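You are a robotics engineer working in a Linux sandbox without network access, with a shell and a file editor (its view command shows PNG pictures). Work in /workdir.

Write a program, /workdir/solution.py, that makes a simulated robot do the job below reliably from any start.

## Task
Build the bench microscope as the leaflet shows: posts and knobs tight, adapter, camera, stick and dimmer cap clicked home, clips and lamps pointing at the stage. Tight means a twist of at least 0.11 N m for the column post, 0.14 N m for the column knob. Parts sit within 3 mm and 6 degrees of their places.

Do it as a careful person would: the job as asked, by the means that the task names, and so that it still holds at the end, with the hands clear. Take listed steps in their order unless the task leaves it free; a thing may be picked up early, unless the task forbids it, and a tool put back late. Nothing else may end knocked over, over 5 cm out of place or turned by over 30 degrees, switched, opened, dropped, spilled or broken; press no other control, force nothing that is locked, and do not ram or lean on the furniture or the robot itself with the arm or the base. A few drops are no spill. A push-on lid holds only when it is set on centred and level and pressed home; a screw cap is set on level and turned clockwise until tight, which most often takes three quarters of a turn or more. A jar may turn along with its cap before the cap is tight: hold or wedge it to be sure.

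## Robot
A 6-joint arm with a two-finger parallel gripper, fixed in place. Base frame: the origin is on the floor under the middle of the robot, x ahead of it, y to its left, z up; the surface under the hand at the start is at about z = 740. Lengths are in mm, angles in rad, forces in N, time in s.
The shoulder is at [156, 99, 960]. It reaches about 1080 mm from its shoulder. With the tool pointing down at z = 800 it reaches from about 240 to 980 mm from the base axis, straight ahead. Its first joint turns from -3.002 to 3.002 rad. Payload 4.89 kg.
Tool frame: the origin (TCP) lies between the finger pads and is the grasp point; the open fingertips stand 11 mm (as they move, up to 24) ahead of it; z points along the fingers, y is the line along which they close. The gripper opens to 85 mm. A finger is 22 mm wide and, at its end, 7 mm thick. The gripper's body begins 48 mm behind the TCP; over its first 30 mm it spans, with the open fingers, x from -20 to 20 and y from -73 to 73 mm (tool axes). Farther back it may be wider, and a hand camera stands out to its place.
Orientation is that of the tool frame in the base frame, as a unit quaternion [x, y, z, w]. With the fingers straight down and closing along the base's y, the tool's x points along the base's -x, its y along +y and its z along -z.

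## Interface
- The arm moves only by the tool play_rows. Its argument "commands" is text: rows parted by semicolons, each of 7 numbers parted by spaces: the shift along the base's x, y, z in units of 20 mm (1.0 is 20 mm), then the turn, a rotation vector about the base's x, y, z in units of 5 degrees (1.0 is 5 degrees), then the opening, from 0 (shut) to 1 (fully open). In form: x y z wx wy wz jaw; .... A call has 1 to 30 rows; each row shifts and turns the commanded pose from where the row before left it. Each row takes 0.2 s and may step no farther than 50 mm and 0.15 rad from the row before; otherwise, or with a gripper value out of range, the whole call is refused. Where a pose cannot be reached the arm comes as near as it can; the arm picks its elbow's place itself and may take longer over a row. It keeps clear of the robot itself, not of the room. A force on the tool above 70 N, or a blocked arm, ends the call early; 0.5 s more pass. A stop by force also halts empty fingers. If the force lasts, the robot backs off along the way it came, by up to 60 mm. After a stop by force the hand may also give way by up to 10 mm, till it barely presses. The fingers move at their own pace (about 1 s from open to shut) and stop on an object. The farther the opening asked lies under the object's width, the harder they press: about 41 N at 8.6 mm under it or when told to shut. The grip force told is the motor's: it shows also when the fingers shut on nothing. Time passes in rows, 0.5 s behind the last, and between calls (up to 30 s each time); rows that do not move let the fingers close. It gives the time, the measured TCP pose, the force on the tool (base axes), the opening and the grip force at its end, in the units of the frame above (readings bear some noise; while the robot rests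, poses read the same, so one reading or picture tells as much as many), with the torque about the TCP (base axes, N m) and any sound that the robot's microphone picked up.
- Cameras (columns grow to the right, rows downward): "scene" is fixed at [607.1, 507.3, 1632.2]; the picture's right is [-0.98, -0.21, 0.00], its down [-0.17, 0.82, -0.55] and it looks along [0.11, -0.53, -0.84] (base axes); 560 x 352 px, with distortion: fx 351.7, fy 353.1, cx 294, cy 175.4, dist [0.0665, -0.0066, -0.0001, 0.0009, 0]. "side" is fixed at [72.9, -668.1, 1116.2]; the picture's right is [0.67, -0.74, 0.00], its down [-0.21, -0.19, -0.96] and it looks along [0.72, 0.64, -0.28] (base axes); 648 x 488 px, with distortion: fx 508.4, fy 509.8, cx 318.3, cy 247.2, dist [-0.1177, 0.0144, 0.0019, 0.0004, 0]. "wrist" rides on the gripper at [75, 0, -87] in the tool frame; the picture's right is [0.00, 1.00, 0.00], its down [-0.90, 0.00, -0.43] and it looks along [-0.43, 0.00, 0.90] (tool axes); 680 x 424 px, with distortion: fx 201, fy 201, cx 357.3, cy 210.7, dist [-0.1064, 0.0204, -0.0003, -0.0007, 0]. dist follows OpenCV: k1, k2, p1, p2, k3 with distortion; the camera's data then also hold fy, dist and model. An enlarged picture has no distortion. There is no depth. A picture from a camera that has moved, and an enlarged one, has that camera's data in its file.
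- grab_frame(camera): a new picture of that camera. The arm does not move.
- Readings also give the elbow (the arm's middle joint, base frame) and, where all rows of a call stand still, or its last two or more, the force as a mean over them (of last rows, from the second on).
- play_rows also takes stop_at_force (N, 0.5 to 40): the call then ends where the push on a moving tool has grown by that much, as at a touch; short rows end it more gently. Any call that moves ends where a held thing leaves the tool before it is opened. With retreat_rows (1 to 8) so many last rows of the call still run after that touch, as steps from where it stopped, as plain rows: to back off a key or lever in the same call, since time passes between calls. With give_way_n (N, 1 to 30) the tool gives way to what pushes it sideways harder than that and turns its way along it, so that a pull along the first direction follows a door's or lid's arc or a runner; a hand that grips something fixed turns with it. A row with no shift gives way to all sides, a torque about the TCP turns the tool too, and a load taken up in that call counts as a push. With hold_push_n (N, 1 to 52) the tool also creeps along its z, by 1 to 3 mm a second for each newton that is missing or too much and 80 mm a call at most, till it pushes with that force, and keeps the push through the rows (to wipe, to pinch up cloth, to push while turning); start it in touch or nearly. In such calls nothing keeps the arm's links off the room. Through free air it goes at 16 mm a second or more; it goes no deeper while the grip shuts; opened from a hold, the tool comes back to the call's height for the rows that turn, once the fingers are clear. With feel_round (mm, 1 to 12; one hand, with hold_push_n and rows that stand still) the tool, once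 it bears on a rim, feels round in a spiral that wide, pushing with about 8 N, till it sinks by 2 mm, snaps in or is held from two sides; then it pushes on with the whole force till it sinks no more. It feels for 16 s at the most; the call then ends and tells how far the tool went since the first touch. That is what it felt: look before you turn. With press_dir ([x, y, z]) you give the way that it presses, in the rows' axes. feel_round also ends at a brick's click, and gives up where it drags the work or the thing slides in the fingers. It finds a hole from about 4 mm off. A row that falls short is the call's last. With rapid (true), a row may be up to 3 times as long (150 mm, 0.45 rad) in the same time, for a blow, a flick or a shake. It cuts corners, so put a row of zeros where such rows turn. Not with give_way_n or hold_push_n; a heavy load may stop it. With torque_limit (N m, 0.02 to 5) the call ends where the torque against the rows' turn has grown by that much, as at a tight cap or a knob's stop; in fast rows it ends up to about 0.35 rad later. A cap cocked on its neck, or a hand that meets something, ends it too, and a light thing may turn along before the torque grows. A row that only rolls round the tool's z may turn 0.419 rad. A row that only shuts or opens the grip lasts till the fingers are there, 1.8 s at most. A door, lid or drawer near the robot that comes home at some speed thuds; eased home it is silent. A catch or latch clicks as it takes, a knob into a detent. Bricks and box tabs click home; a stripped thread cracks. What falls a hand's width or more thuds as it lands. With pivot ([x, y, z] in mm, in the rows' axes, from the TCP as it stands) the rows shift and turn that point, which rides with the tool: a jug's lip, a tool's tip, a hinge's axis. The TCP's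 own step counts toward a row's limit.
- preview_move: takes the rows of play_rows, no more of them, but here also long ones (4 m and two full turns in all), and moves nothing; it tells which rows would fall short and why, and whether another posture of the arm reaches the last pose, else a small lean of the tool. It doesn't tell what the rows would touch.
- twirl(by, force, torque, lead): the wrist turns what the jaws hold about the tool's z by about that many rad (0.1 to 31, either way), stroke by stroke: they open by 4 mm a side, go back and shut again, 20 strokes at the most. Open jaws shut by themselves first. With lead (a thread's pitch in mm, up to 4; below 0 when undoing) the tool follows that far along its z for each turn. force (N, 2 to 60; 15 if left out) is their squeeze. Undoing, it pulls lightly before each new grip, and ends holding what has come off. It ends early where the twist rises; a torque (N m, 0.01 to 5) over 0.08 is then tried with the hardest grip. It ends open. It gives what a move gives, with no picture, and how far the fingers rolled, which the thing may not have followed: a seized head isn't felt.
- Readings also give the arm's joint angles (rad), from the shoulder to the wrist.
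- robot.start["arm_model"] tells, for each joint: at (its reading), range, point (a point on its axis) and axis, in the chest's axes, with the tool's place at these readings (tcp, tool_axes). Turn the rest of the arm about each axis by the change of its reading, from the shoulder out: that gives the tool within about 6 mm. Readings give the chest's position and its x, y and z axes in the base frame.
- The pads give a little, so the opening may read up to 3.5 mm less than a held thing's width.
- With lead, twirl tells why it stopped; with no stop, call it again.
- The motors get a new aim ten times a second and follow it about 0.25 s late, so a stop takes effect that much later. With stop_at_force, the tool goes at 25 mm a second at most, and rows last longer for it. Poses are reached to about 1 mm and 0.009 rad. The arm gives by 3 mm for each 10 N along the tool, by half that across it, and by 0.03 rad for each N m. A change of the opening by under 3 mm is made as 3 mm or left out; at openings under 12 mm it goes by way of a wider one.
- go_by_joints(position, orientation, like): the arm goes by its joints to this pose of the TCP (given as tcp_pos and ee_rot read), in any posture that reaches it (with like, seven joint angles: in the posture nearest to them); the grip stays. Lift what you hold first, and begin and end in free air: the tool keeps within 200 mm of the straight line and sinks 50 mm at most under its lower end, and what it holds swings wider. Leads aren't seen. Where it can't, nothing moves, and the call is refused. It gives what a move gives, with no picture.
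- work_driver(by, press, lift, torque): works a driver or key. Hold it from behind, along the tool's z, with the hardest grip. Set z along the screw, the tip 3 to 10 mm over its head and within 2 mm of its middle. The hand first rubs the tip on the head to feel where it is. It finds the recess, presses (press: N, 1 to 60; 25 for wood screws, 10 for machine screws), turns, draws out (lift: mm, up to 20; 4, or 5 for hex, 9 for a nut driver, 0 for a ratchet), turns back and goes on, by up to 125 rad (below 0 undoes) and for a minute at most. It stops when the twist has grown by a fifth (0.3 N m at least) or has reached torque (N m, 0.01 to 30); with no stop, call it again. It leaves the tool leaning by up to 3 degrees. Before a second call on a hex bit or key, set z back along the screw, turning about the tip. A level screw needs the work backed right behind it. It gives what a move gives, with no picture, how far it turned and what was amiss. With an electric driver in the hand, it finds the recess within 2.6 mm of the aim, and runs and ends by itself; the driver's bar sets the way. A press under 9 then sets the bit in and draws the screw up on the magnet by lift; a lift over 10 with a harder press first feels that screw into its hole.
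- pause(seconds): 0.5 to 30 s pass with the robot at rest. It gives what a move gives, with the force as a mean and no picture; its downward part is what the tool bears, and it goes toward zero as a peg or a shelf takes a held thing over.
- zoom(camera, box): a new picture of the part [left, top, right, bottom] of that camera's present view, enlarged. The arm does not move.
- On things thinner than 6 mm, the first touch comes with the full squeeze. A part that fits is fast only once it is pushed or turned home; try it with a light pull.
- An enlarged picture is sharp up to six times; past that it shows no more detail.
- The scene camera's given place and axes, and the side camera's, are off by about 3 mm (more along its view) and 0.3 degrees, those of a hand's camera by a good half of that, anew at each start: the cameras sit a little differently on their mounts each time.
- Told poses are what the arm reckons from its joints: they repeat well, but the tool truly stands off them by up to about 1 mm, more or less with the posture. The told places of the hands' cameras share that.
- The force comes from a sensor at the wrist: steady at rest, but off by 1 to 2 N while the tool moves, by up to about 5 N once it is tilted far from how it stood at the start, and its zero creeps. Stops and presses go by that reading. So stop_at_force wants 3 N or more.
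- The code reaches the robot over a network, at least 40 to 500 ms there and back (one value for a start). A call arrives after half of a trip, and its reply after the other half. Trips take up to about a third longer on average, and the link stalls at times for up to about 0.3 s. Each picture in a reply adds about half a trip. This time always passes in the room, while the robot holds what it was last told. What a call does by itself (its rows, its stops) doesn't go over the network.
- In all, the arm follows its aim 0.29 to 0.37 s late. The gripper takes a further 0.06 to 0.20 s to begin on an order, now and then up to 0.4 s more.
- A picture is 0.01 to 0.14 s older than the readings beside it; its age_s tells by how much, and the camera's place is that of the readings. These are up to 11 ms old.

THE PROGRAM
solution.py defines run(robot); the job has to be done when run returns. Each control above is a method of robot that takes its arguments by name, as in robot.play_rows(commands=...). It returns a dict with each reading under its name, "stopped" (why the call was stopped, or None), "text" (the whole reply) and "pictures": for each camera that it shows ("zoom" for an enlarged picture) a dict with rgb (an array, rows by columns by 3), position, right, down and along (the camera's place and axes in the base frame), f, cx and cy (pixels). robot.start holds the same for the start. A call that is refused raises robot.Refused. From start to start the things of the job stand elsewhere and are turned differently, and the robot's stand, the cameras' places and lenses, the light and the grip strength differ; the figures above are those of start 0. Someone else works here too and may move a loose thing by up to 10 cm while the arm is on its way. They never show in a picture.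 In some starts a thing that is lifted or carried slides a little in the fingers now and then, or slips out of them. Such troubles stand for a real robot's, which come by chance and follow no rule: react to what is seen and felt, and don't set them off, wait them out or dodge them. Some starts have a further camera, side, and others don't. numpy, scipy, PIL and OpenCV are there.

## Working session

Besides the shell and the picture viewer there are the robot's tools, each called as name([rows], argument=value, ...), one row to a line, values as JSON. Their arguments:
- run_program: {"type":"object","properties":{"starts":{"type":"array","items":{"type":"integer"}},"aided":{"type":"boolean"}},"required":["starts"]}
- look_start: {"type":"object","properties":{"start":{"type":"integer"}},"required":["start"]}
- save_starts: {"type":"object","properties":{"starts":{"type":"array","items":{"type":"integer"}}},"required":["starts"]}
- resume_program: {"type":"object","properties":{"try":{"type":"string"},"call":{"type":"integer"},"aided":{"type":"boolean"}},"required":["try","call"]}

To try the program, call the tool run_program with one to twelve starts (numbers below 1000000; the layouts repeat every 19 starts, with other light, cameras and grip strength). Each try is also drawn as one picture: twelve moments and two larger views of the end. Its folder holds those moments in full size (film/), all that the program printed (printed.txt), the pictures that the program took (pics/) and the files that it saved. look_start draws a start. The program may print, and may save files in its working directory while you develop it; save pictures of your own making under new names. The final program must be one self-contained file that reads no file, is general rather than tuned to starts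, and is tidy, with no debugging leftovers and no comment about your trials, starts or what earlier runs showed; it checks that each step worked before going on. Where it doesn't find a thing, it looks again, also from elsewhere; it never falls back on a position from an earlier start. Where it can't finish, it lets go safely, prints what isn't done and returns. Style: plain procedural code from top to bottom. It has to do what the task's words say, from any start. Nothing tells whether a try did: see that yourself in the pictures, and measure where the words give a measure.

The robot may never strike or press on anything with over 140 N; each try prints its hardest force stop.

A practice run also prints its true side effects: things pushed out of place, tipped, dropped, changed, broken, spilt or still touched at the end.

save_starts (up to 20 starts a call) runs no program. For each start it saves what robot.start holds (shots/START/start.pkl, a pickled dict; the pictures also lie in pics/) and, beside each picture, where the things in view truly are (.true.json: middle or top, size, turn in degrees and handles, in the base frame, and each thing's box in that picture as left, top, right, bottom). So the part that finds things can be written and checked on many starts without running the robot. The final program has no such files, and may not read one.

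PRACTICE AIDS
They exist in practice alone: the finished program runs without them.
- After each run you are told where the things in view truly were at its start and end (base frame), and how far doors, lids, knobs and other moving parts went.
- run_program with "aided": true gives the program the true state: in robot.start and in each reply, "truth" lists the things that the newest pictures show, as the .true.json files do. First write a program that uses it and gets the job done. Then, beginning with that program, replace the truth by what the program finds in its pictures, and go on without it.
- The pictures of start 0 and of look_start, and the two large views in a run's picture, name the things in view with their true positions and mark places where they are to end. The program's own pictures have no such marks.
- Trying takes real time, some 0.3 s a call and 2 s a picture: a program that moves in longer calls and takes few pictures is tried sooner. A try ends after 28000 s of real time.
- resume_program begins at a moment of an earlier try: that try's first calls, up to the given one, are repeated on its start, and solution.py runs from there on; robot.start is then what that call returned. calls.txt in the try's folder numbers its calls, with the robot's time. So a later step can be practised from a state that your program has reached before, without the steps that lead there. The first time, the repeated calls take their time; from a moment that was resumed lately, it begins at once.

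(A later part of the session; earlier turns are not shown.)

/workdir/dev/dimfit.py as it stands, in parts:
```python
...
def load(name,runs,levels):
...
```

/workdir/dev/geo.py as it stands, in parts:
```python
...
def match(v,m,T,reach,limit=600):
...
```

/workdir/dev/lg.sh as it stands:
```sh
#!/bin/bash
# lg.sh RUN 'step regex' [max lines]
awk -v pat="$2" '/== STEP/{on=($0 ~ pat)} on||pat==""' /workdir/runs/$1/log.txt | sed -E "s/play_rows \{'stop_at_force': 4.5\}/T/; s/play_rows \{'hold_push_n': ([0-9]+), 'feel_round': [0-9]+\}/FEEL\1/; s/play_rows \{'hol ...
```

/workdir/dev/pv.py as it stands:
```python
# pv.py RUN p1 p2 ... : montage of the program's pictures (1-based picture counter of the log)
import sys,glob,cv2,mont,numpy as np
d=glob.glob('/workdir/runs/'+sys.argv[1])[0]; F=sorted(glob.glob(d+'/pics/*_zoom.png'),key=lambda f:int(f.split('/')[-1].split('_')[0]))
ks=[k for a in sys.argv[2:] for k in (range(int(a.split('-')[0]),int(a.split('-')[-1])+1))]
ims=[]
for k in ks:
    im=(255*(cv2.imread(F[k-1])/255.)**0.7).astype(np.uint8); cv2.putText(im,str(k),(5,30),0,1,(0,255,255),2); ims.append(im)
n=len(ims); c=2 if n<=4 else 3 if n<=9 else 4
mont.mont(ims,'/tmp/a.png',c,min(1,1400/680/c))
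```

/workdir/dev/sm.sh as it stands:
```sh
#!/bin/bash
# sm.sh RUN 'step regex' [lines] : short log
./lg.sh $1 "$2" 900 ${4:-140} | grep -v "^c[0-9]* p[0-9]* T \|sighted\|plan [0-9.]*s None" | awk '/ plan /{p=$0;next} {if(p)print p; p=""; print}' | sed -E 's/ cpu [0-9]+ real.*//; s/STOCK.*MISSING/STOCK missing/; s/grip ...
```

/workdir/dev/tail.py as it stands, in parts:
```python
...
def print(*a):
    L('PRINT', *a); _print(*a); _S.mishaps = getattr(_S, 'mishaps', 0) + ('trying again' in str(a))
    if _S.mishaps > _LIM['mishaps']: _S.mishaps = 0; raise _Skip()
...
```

```bash
cd /workdir/dev; python pv.py 018_start34 331-332 338-341; ./lg.sh 018_start34 'STEP 13 ' 16 | tail -8;  ./sm.sh 018_start34 'STEP 1[012] ' 60 | grep -v "grip ok"
```

```text
c1045 p339 T [-18.5 0.2 131.7] F [1.7, 0.6, 2.5] w 58.0
c1046 p339 PUSH9 [-18.1 -0. 130.7] F [1.2, 0.3, 7.2] w 58.0
c1048 p339 PUSH18 [-15. -0.8 126.7] F [8.0, -1.8, 11.5] w 58.0
c1049 p339 sink True off [ 3.2 -0.9 13.4] F [ 8.7 -2.7 8.4]
c1056 p341 inspect False 0.72 (-18.2 0.0 73.1 t1 y15) moved 0.0 misfit 0.0 0.0 0.6 0.0
c1106 p366 STOCK cpu 11 cap:0.79 plate:0.87 clip:0.71 clip:0.76 post:0.65 post:0.60 tube:0.85 tube:0.81 lamp:0.74 lamp:0.71 arm:0.58 knob:0.80 knob:0.80 camera:0.56 monit
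c1112 p369 inspect False 0.27 (247.1 -54.8 -5.5 t66 y-18) moved 0.0 
c1162 p394 STOCK cpu 10 cap:0.79 plate:0.87 clip:0.71 clip:0.76 post:0.65 post:0.60 tube:0.85 tube:0.81 lamp:0.74 lamp:0.71 arm:0.58 knob:0.80 knob:0.80 camera:0.58 monit
c821 p268 == STEP 10 lens arm
c827 p271 inspect True 0.67 (137.0 165.0 -18.1 t0 y-0) moved 0.1 
c827 p271 plan 0.1s cost 2.3 w32 lean 0 tilt 0/0 at [-48.2 0. 32.1] to (68.0 -0.0 74.0 t0 y-0)
c835 p272 picked w 32.0 q0.79 s1.00 [-0. -0.2 -0.1] err [-0.4 0. -0.6]
c850 p275 sink True off [-0.4 0.1 0.1] F [1.3 0.8 0.4]
c857 p277 inspect True 0.71 (68.7 -0.2 74.9 t5 y-0) moved 3.6 misfit 0.7 0.9 5.1 -0.0
c857 p277 == STEP 11 column knob
c863 p280 inspect True 0.74 (0.2 318.1 -18.0 t0 y3) moved 0.9 
c863 p280 plan 0.7s cost 2.7 w28 lean 0 tilt 0/0 at [ 0. 0. 34.9] to (68.0 -30.0 94.0 t0 y-30)
c871 p281 picked w 27.7 q0.84 s1.00 [-0.1 0.3 0. ] err [ 0.1 0. -0.2]
c884 p284 sink True off [ 0.4 -0.1 3.3] F [ 2.8 -0.6 0.6]
c885 p284 twirl {'by': 30, 'torque': 0.2, 'lead': 1} [ 67.6 -30.2 130.1] F [2.1, 0.0, 0.4] w 41.0 [18.326]
c886 p284 twirl {'by': 30, 'torque': 0.2, 'lead': 1} [ 68.4 -30.3 130.6] F [0.3, 0.1, 0.1] w 41.0 the twist at the wrist rose to the torque 
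c892 p286 inspect True 0.80 (68.1 -29.9 94.4 t0 y-28) moved 0.4 misfit 0.2 0.4 0.0 0.0
c892 p286 == STEP 12 column knob
c898 p289 inspect True 0.73 (-57.6 244.3 -18.2 t0 y0) moved 0.3 
c898 p289 plan 1.2s cost 4.7 w28 lean 0 tilt 0/0 at [ 0. 0. 38.6] to (68.0 30.0 94.0 t0 y-30)
c907 p290 PRINT column knob: the fingers did not close on the column knob
c914 p293 inspect False 0.73 (-57.6 244.3 -18.2 t0 y0) moved 0.0 
c964 p318 STOCK cpu 7 cap:0.79 plate:0.87 clip:0.71 clip:0.76 post:0.65 post:0.60 tube:0.85 tube:0.81 lamp:0.74 lamp:0.71 arm:0.71 knob:0.80
c970 p321 inspect True 0.78 (16.6 214.2 -17.8 t0 y-7) moved 0.4 
c970 p321 plan 6.3s cost 6.1 w28 lean 345 tilt 15/15 at [-4.7 -1.3 35.3] to (68.0 30.0 94.0 t0 y-45)
c978 p322 picked w 27.7 q0.82 s1.00 [-0.1 -0. -0. ] err [0.6 0. 0.5]
c991 p325 PUSH9 [ 64.1 32.6 132.8] F [3.9, -0.1, 3.2] w 27.7
c991 p325 sink True off [0.5 0.1 3.3] F [ 3.9 -0.1 3.2]
c998 p327 inspect True 0.66 (68.3 29.5 96.5 t0 y-14) moved 2.5 misfit 0.6 2.5 0.0 0.0
c998 p327 plan 0.5s cost 4.0 w28 lean 0 tilt 0/0 at [ 0. 0. 38.6] to (68.3 29.5 94.0 t0 y-0)
c1006 p328 picked w 28.1 q0.71 s1.00 [0.3 0.3 0.1] err [ 0.5 0. -0.5]
c1007 p328 sink True off [0.3 0.5 2.9] F [ 1.4 -0.1 1.5]
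c1008 p328 twirl {'by': 30, 'torque': 0.2, 'lead': 1} [ 67.9 29.5 133.7] F [1.4, 0.0, 0.3] w 41.0 [18.151]
c1009 p328 twirl {'by': 30, 'torque': 0.2, 'lead': 1} [ 68.1 29.4 134. ] F [1.7, 0.9, 0.2] w 41.0 the twist at the wrist rose to the torque 
c1015 p330 inspect True 0.80 (68.1 29.8 94.3 t0 y-0) moved 0.4 misfit 0.2 0.3 0.0 0.0
```

View /tmp/a.png

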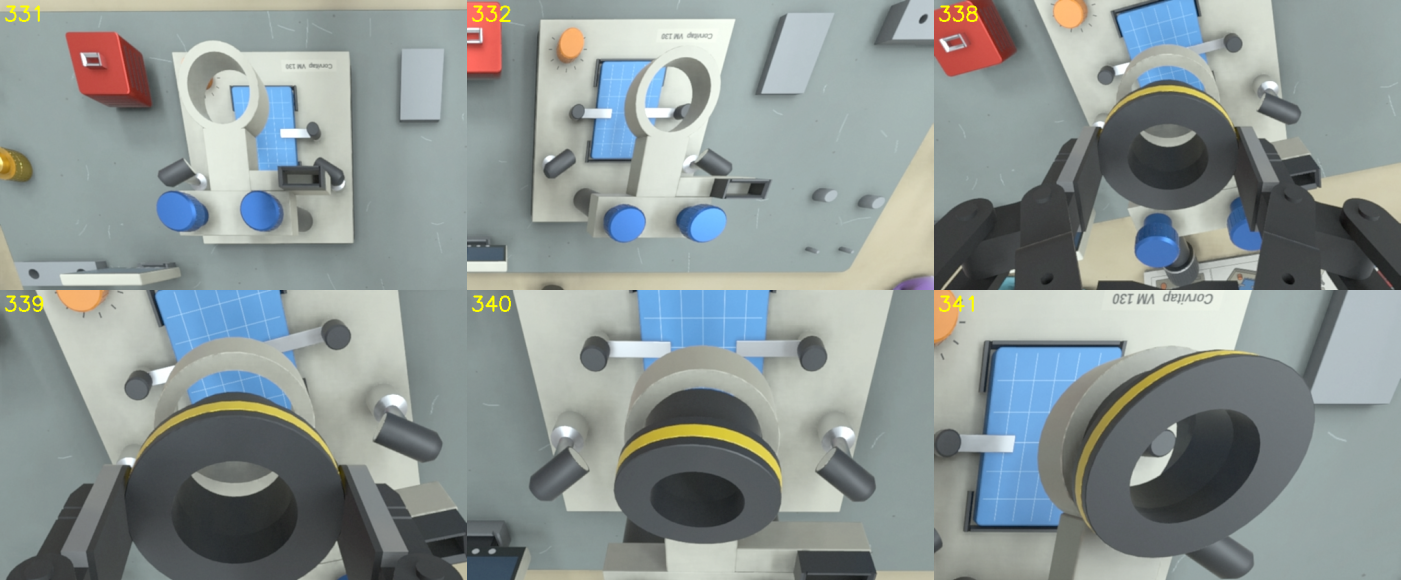

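```bash
cd /workdir/dev; cat > sinks.py <<'E'
# sinks.py RUNPREFIX [name]: per sink, the stops (height over the final seat target) and pushes
import sys,glob,re,rp,numpy as np,collections
out=collections.defaultdict(list)
for d in sorted(glob.glob('/workdir/runs/'+sys.argv[1]+'*')):
    _,R=rp.load(d.split('/')[-1]); ev=[]; start=None
    for l in open(d+'/log.txt'):
        m=re.match(r' *\d+ c(\d+) p(\d+) (.*)',l)
        if not m: continue
        c,s=int(m[1]),m[3]
        if s.startswith('== STEP'): name=s[8:].rsplit(' cpu',1)[0].lstrip('0123456789 '); start=None
        if s.startswith('sighted') or s.startswith('picked'): start=c
        q=re.match(r'sink (\w+) off \[(.*?)\]',s)
        if (q or 'PRINT' in s) and start:
            calls=[k for k in range(start+1,c+1) if R[k][0]=='play_rows']; P=[k for k in calls if 'hold_push_n' in R[k][1]]
            if q:
                off=np.array(q[2].split(),float); seat=np.array(R[c][2]['tcp_pos'])-off
            elif P: seat=np.array(R[P[0]-1][2]['tcp_pos'])
            t=''
            for k in P:
                r=R[k][2]; k0=max(j for j in calls if j<P[0] and not R[j][2]['stopped']); r0=R[k0][2]; F=np.array(r['ft_force'])-r0['ft_force']; T=np.array(r['wrist_torque'])-r0['wrist_torque']; p=np.array(r['tcp_pos'])-seat
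                t+=' %s%d:%.1f'%('F' if 'feel_round' in R[k][1] else 'P',R[k][1]['hold_push_n'],p[2])+('(%.1f,%.1f)'%tuple(p[:2]) if np.hypot(*p[:2])>1.2 else '')
                if '-t' in sys.argv and F[2]>4: t+='[f%.0f,%.0f r%.0f,%.0f]'%(F[0],F[1],-1000*T[1]/F[2],1000*T[0]/F[2])
            if q or P: out[name].append(d[-2:]+(t or ' .')+('' if q and q[1]=='True' else ' NO' if q else ' LOST'))
            start=None if not q else c
for n,v in out.items():
    if len([a for a in sys.argv[2:] if a[0]!='-'])==0 or n.split()[-1] in sys.argv: print(n,'(%d plain)'%sum(x.endswith('.') for x in v),'|'.join(x for x in v if not x.endswith('.'))[:1500])
E
python sinks.py 018; python sinks.py 018 -t light lens | cut -c1-2500
```

```text
Traceback (most recent call last):
  File "/workdir/dev/sinks.py", line 20, in <module>
    r=R[k][2]; k0=max(j for j in calls if j<P[0] and not R[j][2]['stopped']); r0=R[k0][2]; F=np.array(r['ft_force'])-r0['ft_force']; T=np.array(r['wrist_torque'])-r0['wrist_torque']; p=np.array(r['tcp_pos'])-seat
                  ~~~^^^^^^^^^^^^^^^^^^^^^^^^^^^^^^^^^^^^^^^^^^^^^^^^^^^^^^^
ValueError: max() iterable argument is empty
Traceback (most recent call last):
  File "/workdir/dev/sinks.py", line 20, in <module>
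    r=R[k][2]; k0=max(j for j in calls if j<P[0] and not R[j][2]['stopped']); r0=R[k0][2]; F=np.array(r['ft_force'])-r0['ft_force']; T=np.array(r['wrist_torque'])-r0['wrist_torque']; p=np.array(r['tcp_pos'])-seat
                  ~~~^^^^^^^^^^^^^^^^^^^^^^^^^^^^^^^^^^^^^^^^^^^^^^^^^^^^^^^
ValueError: max() iterable argument is empty
```

```bash
cd /workdir; wc -l dev/*_*.py dev/tail.py
```

```text
    89 dev/10_head.py
   131 dev/20_solids.py
   179 dev/30_parts.py
   249 dev/35_vision.py
   124 dev/36_search.py
    49 dev/40_arm.py
   118 dev/45_room.py
   132 dev/50_move.py
   215 dev/55_look.py
   200 dev/60_grasp.py
   350 dev/70_work.py
   110 dev/old_solids.py
    83 dev/tail.py
  2029 total
```

```bash
cd /workdir/dev; cat 70_work.py
```

```text
# ---------------------------------------------------------------- the leaflet

def leaflet(kinds):
    """The steps in order. Each part goes at a place on another, which it first meets at the height of the mouth."""
    steps = []

    def add(name, on, at, mouth, yaw=0, twist=0, clicks=False, swivels=False, sag=0):
        steps.append(Record(kind=kinds[name], on=kinds[on], at=at, mouth=mouth, yaw=yaw, twist=twist, clicks=clicks,
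                            swivels=swivels, sag=sag, part=None, fast=False, done=False))

    add('dimmer cap', 'base', SHAFT, 10, clicks=True)
    add('stage plate', 'base', STAGE, 2)
    for at in CLIP_HOLES:
        add('stage clip', 'base', at - 10 * Z, 10, heading(STAGE - at), swivels=True)
    for at in STUDS:
        add('column post', 'base', at, 12, twist=0.16)
    for at in STUDS:
        add('spacer tube', 'base', at, 93)
    for at in LAMP_HOLES:
        add('side lamp', 'base', at - 11 * Z, 11, heading(STAGE - at), swivels=True)
    add('lens arm', 'base', sum(STUDS) / 2 + 74 * Z, 19, sag=4)
    for at in STUDS:
        add('column knob', 'base', at + 94 * Z, 11, twist=0.2)
    add('ring light', 'lens arm', ARM_RING, 20)
    add('zoom lens', 'ring light', -14.4 * Z, 46)
    add('adapter', 'zoom lens', 77 * Z, 10, clicks=True)
    add('camera', 'adapter', 14.6 * Z, 7, clicks=True)
    add('monitor', 'lens arm', ARM_SLOT, 14)
    add('stick', 'camera', 35.2 * Z, 6.5, clicks=True)
    return steps


def support_of(job, step):
    return next(thing for thing in job.things if thing.kind is step.on)


def goal_of(job, step):
    support = support_of(job, step)
    bearing = heading((support if support.kind.period else job.base).pose[:3, 0])
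    return pose(apply(support.pose, step.at), turn(Z, bearing + step.yaw))


def misfit(job, step, place):
    """How far a pose is from the step's goal: sideways and upward in mm, in tilt and in turn in degrees."""
    off = inverse(goal_of(job, step)) @ place
    if step.kind.reversible and off[2, 2] < 0:
        off = off @ pose(2 * step.kind.middle, turn(X, 180))
    yaw = wrapped(heading(off[:3, 0]), step.kind.period) if step.kind.period else 0
    return np.linalg.norm(off[:2, 3]), off[2, 3], angle_between(off[:3, 2], Z), yaw


def engaged(job, step, place):
    """Whether a part at this pose has entered its place."""
    aside, up, tilt, yaw = misfit(job, step, place)
    return aside < 3 and -3 < up < max(step.mouth - 2, 1.5) and tilt < 9 + step.sag and (step.swivels or abs(yaw) < 9)


def at_home(job, step, place, slack):
    """Whether a part at this pose is in its place, within a share of what is allowed."""
    if step.twist or step.clicks:
        return step.fast and engaged(job, step, place)
    aside, up, tilt, yaw = misfit(job, step, place)
    return math.hypot(aside, up) < 3 * slack and max(tilt - step.sag, abs(yaw)) < 6 * slack


# ---------------------------------------------------------------- handling parts

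def pick(job, thing, plan):
    """Takes hold of a part, after a last look that it is still there."""
    hover(job, plan.place @ plan.grasp)
    view = picture_of(job, middle_of(thing), 1.2 * thing.kind.radius)
    seen = refine(job, thing.kind, plan.place, [view], others_than(job, thing), (2, 1.5, 1, 0.7), vec(0.8, 0.8, 0.2, 0.5, 0.5, 1))
    if seen.shown > 0.3 and seen.quality < 0.5 * thing.belief:
        raise Mishap(f'the {thing.kind.name} is no longer where it was')
    tool = seen.pose @ plan.grasp
    job.failures.append(tool)
    set_jaw(job, plan.opening)
    if not come_down(job, tool, 8) or lower(job, tool, (0, 2)) > 2:
        job.stale = True
        raise Mishap(f'something is in the way of the fingers at the {thing.kind.name}')
    error = apply(inverse(job.tool), tool[:3, 3]) * (1, 0, 1)
    set_jaw(job, 0)
    if not -4 < job.width - plan.hold.grip.width < 2:
        set_jaw(job, plan.opening)
        raise Mishap(f'the fingers did not close on the {thing.kind.name}')
    job.failures.pop()
    job.things.remove(thing)
    job.held, thing.grip, thing.width = thing, shifted(inverse(plan.grasp), error), plan.hold.grip.width
    thing.downs, thing.slid = [-job.tool[2, :3]], False


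def check_grip(job):
    """Looks how the part sits in the fingers, as it may have slid or swung; tells whether it has."""
    thing, axes = job.held, job.tool[:3, :3]
    kind, place = thing.kind, job.tool @ thing.grip
    view = picture_of(job, apply(place, kind.middle), kind.radius + 12)
    fit = refine(job, kind, place, [view], [], (1.5, 1.2, 0.8, 0.6), vec(0.4, 0.2, 0.4, 0.3, 1, 0.3), axes)
    slides = np.vstack([np.outer(np.arange(0, 40, 1.5), unit(down * (1, 0, 1))) for down in thing.downs + [-axes[2]]])
    swings = pose(12 * Z, turn(Y, np.arange(-30, 31, 2.5))) @ pose(-12 * Z)
    trials = (job.tool @ swings[:, None] @ pose(slides) @ thing.grip).reshape(-1, 4, 4)
    prepare(view, [])
    trials = distinct(kind, trials[np.argsort(-rate(job, kind, trials, [view], 1.2))[:60]], 2.5, 4)
    slipped = max((refine(job, kind, trial, [view], [], (2, 1.2, 0.8, 0.6), vec(1, 0.3, 1.5, 0.4, 3, 0.4), axes) for trial in trials),
                  key=lambda other: other.quality * min(other.shown / 0.3, 1))
    has_slipped = slipped.quality > 1.15 * fit.quality + 0.04
    thing.grip, thing.slid = inverse(job.tool) @ (slipped if has_slipped else fit).pose, thing.slid or has_slipped
    return thing.slid


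def choose_place(job, plan, targets):
    """After a slip: points the plan at a target that the part can reach as it now sits; tells whether there is one."""
    thing, layers = job.held, room(job)
    totals = targets.costs + awkwardness(job, targets.poses @ inverse(thing.grip))
    for t in np.argsort(totals)[:min(np.isfinite(totals).sum(), 60)]:
        leaving = fit_hand(job, layers, thing.kind, targets.poses[t], inverse(thing.grip), job.width + 1)
        if leaving:
            plan.target, plan.release = targets.poses[t], leaving[1]
            return True
    return False


def carry(job, plan, targets, height):
    """Lifts the held part and brings it to a height over its target, watching how it sits."""
    for _ in range(4):
        go(job, line(job.aim, shifted(job.aim, 16 * Z), 4))
        rise(job)
        if check_grip(job):
            if not choose_place(job, plan, choice_of([plan.target, *targets.poses], np.r_[-1, targets.costs])):
                raise Mishap(f'the {job.held.kind.name} has slid too far in the fingers')
            job.held.slid = False
        hover(job, plan.target @ inverse(job.held.grip))
        free = come_down(job, plan.target @ inverse(job.held.grip), height)
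        if not check_grip(job) and free:
            return
    job.failures.append(job.tool)
    job.stale = True
    raise Mishap(f'the {job.held.kind.name} cannot be brought to its place')


def sighted(job, step, target):
    """The target, corrected by a look at what the part goes on, taken as the arm now stands."""
    support, held = support_of(job, step), Record(kind=job.held.kind, pose=job.tool @ job.held.grip)
    view = picture_of(job, apply(support.pose, step.at) + min(step.mouth, 20) * Z, 70 if support is job.base else 35)
    seen = refine(job, support.kind, support.pose, [view], others_than(job, support) + [held], (2, 1.5, 1, 0.7),
                  vec(0.8, 0.8, 0.15, 0.05, 0.05, 0.1))
    return seen.pose @ inverse(support.pose) @ target if seen.edges > 0.3 else target


def push(job, tool, force, **options):
    """Presses down with a force and eases off again; returns how far the hand then is over a pose."""
    free = job.force[2]
    play(job, [job.aim] * 4, hold_push_n=force, press_dir=[0, 0, -1], **options)
    left = job.tool[2, 3] - tool[2, 3]
    if job.force[2] > free + 4:
        play(job, [shifted(job.aim, 0.3 * (job.force[2] - free) * Z)])
        job.aim = job.tool
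    return left


def sink(job, step, tool):
    """Lets the held part down into its place, with a push where it stops short; tells whether it has entered."""
    enough = 4.5 if step.twist else -3 if step.clicks else 1.2
    entered = max(step.mouth - 2.5, 1.2)
    job.clicked = False
    left = lower(job, tool, (max(step.mouth - 5, 4), 1.2), (4, 3), (-1, 1))
    if left > enough:
        left = push(job, tool, 9)
    if left > entered and step.on.name in ('base', 'lens arm'):
        left = push(job, tool, 9, feel_round=3)
    for force in (20, 28) if step.clicks else (18,):
        if enough < left < entered and not job.clicked:
            left = push(job, tool, force)
    step.fast = step.clicks and job.clicked
    return step.fast or -4 < left < entered and np.linalg.norm(job.tool[:2, 3] - tool[:2, 3]) < 3.8


def screw_home(job, step):
    """Turns the held part until it is tight; tells whether it is."""
    for _ in range(3):
        reply = job.robot.twirl(by=30, torque=step.twist, lead=1)
        note(job, reply)
        job.aim, job.jaw = job.tool, job.width
        if reply['stopped']:
            return 'torque asked for' in reply['text']
    return False


def press_home(job, step, thing):
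    """Presses on a push-fit part that is in its place with the shut fingertips, until it clicks."""
    top = vec(*middle_of(thing)[:2], apply(thing.pose, thing.kind.corners)[:, 2].max())
    tools = pose(top + fingertip(0) * Z, turn(Z, np.arange(-90, 91, 30)) @ DOWN)
    tool = tools[np.argmin(awkwardness(job, tools) + crowding(job, room(job, thing), apply(tools, hand_points(0))))]
    hover(job, tool, 0)
    set_jaw(job, 0)
    if not come_down(job, tool, 5) or abs(lower(job, tool, (-4, 1.2))) > 3:
        raise Mishap(f'the fingertips do not find the top of the {thing.kind.name}')
    job.clicked = False
    for force in (32, 42, 52):
        if not job.clicked:
            push(job, tool, force)
    step.fast = job.clicked or job.tool[2, 3] - tool[2, 3] + misfit(job, step, thing.pose)[1] < 1
    rise(job)


def release(job, place, opening):
    """Opens the fingers, notes where the part was left and draws back."""
    thing, job.held = job.held, None
    thing.pose = place
    job.things.append(thing)
    if job.jaw < opening:
        set_jaw(job, opening)
    go(job, line(job.aim, shifted(job.aim, 12 * Z), 6))
    rise(job)


def finish(job, step, plan):
    """Lets go of a part that has entered its place; one that screws on is first made tight, if it is held from above."""
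    place, grip = job.tool @ job.held.grip, job.held.grip
    if step.twist and angle_between(grip[:3, 2], -Z) < 3 and np.linalg.norm(grip[:2, 3]) < 1.5:
        step.fast = screw_home(job, step)
    release(job, pose(plan.target[:3, 3], place[:3, :3]), plan.release)


def install(job, step, plan):
    """Sets the held part, which hovers over its place, into it; where it does not enter, tries a little aside."""
    for aside in [0 * X, 0 * X, *turn(Z, [0, 180, 60, 240, 120, 300]) @ (1.5 * X)]:
        tool = shifted(sighted(job, step, plan.target), aside) @ inverse(job.held.grip)
        steer(job, tool, step.mouth + 10, step.mouth + 3)
        if sink(job, step, tool):
            return finish(job, step, plan)
        carry(job, plan, goal_poses(job, step), step.mouth + 18)
    job.failures.append(tool)
    raise Mishap(f'the {step.kind.name} does not go in')


def set_down(job, plan):
    lower(job, plan.target @ inverse(job.held.grip), (6, 4.5), (-4, 1.2))
    release(job, job.tool @ job.held.grip, plan.release)


def move(job, step, thing):
    """Takes a loose part into its place or, if no one grasp does that well, to where it is better to take."""
    targets = goal_poses(job, step)
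    plan = direct = plan_move(job, thing, choice_of(levelled(thing.kind, thing.pose)), targets, step)
    if direct is None or direct.cost > FAIR_GRASP + 2:
        detour = plan_detour(job, step, thing)
        if direct is None or detour and max(detour.cost, detour.onward) < direct.cost - 2:
            plan, targets = detour, spun(thing.kind, waiting_poses(job, thing, 2))
    if plan is None:
        job.failures.append(thing.pose)
        raise Mishap(f'there is no room to take the {thing.kind.name}')
    pick(job, thing, plan)
    carry(job, plan, targets, step.mouth * (plan is direct) + 18)
    install(job, step, plan) if plan is direct else set_down(job, plan)


def adjust(job, step, thing):
    """Takes a part that has entered its place from above, turns it right and brings it home."""
    place, goal = levelled(thing.kind, thing.pose), goal_of(job, step)
    yaw = misfit(job, step, place)[3] * step.swivels
    target = pose((*place[:2, 3], goal[2, 3]), turn(Z, -yaw) @ place[:3, :3])
    plan = plan_move(job, thing, choice_of(place), choice_of(target), step, upright_only=True)
    if plan is None:
        raise Mishap(f'there is no room to take the {thing.kind.name} from above')
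    pick(job, thing, plan)
    if abs(yaw) > 2:
        if abs(joints_for(job.arm, job.aim)[0][5] + math.radians(yaw)) > job.arm.ranges[5, 1]:
            yaw -= math.copysign(360, yaw)
        pivot = pose(apply(job.aim, thing.grip[:3, 3]))
        turns = pose(0.5 * Z, turn(Z, np.linspace(0, -yaw, math.ceil(abs(yaw) / 6) + 1)))
        go(job, pivot @ turns @ inverse(pivot) @ job.aim)
    sink(job, step, target @ inverse(thing.grip))
    finish(job, step, plan)


def let_go(job):
    """After a mishap: sets down what is still held and gets clear."""
    try:
        if job.held:
            rise(job)
            check_grip(job)
            plan = Record(release=min(job.width + 10, 85))
            if not choose_place(job, plan, spun(job.held.kind, waiting_poses(job, job.held, 2))):
                place = job.tool @ job.held.grip
                lowest = apply(place, job.held.kind.corners)[:, 2].min()
                plan.target = shifted(place, free_spots(job, room(job), 1, job.held.kind.radius)[0, :3] - (*apply(place, job.held.kind.weight)[:2], lowest))
            hover(job, plan.target @ inverse(job.held.grip))
            come_down(job, plan.target @ inverse(job.held.grip), 18)
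            set_down(job, plan)
    except Mishap:
        if job.held:
            job.held, job.stale = None, True
            lower(job, shifted(job.aim, -300 * Z), (0, 3))
            set_jaw(job, min(job.width + 10, 85))
    play(job, line(job.aim, raised(job, job.aim, job.aim[2, 3] + max(lift_needed(job, job.aim, round(job.jaw)), 5)), 10))


def complete(job, step):
    """Works at a step until the part is seen to be home; tells whether it is."""
    last = [other.part for other in job.steps if other.done][-1:]
    job.step, job.failures, thing, slack, pressed = step, [], None, 0.65, False
    for attempt in range(8):
        try:
            if attempt == 0 and support_of(job, step) not in [job.base, *last]:
                inspect(job, support_of(job, step), 2)
            thing = locate(job, step, thing)
            if thing is None:
                return False
            if at_home(job, step, thing.pose, slack):
                step.part, step.done = thing, True
                return True
            if not engaged(job, step, thing.pose) or step.mouth < 5 or pressed:
                move(job, step, thing)
                pressed = False
            elif step.clicks:
                press_home(job, step, thing)
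                pressed = True
            else:
                slack = 0.9
                adjust(job, step, thing)
        except Mishap as trouble:
            print(f'{step.kind.name}: {trouble}; trying again')
            let_go(job)
    return False


def begin(robot):
    start, kinds = robot.start, catalogue()
    job = Record(robot=robot, arm=read_arm(start), lens=start['pictures']['wrist'], kinds=kinds, steps=leaflet(kinds), step=None,
                 random=np.random.default_rng(0), mount_error=np.eye(4), table=TABLE_GUESS, slabs=[], things=[], views=[],
                 mirages=[], failures=[], held=None, jaw=85, clicked=False, stale=False, room=None,
                 map_middle=vec(650, 0), floor=np.full((2 * MAP_HALF).astype(int), TABLE_GUESS + 130, np.float32))
    note(job, start)
    job.aim, job.mount = job.tool, inverse(job.tool) @ camera_pose(job.lens)
    return job


def run(robot):
    job = begin(robot)
    try:
        learn_bench(job)
        take_stock(job)
        for step in job.steps:
            if not complete(job, step) and step.kind.name not in ('stage clip', 'side lamp', 'dimmer cap', 'monitor'):
                break
    except (Mishap, robot.Refused) as trouble:
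        print(f'Stopped: {trouble}')
    let_go(job)
    missing = [step.kind.name for step in job.steps if not step.done]
    print('Not done: ' + ', '.join(missing) if missing else 'The microscope is built.')
```

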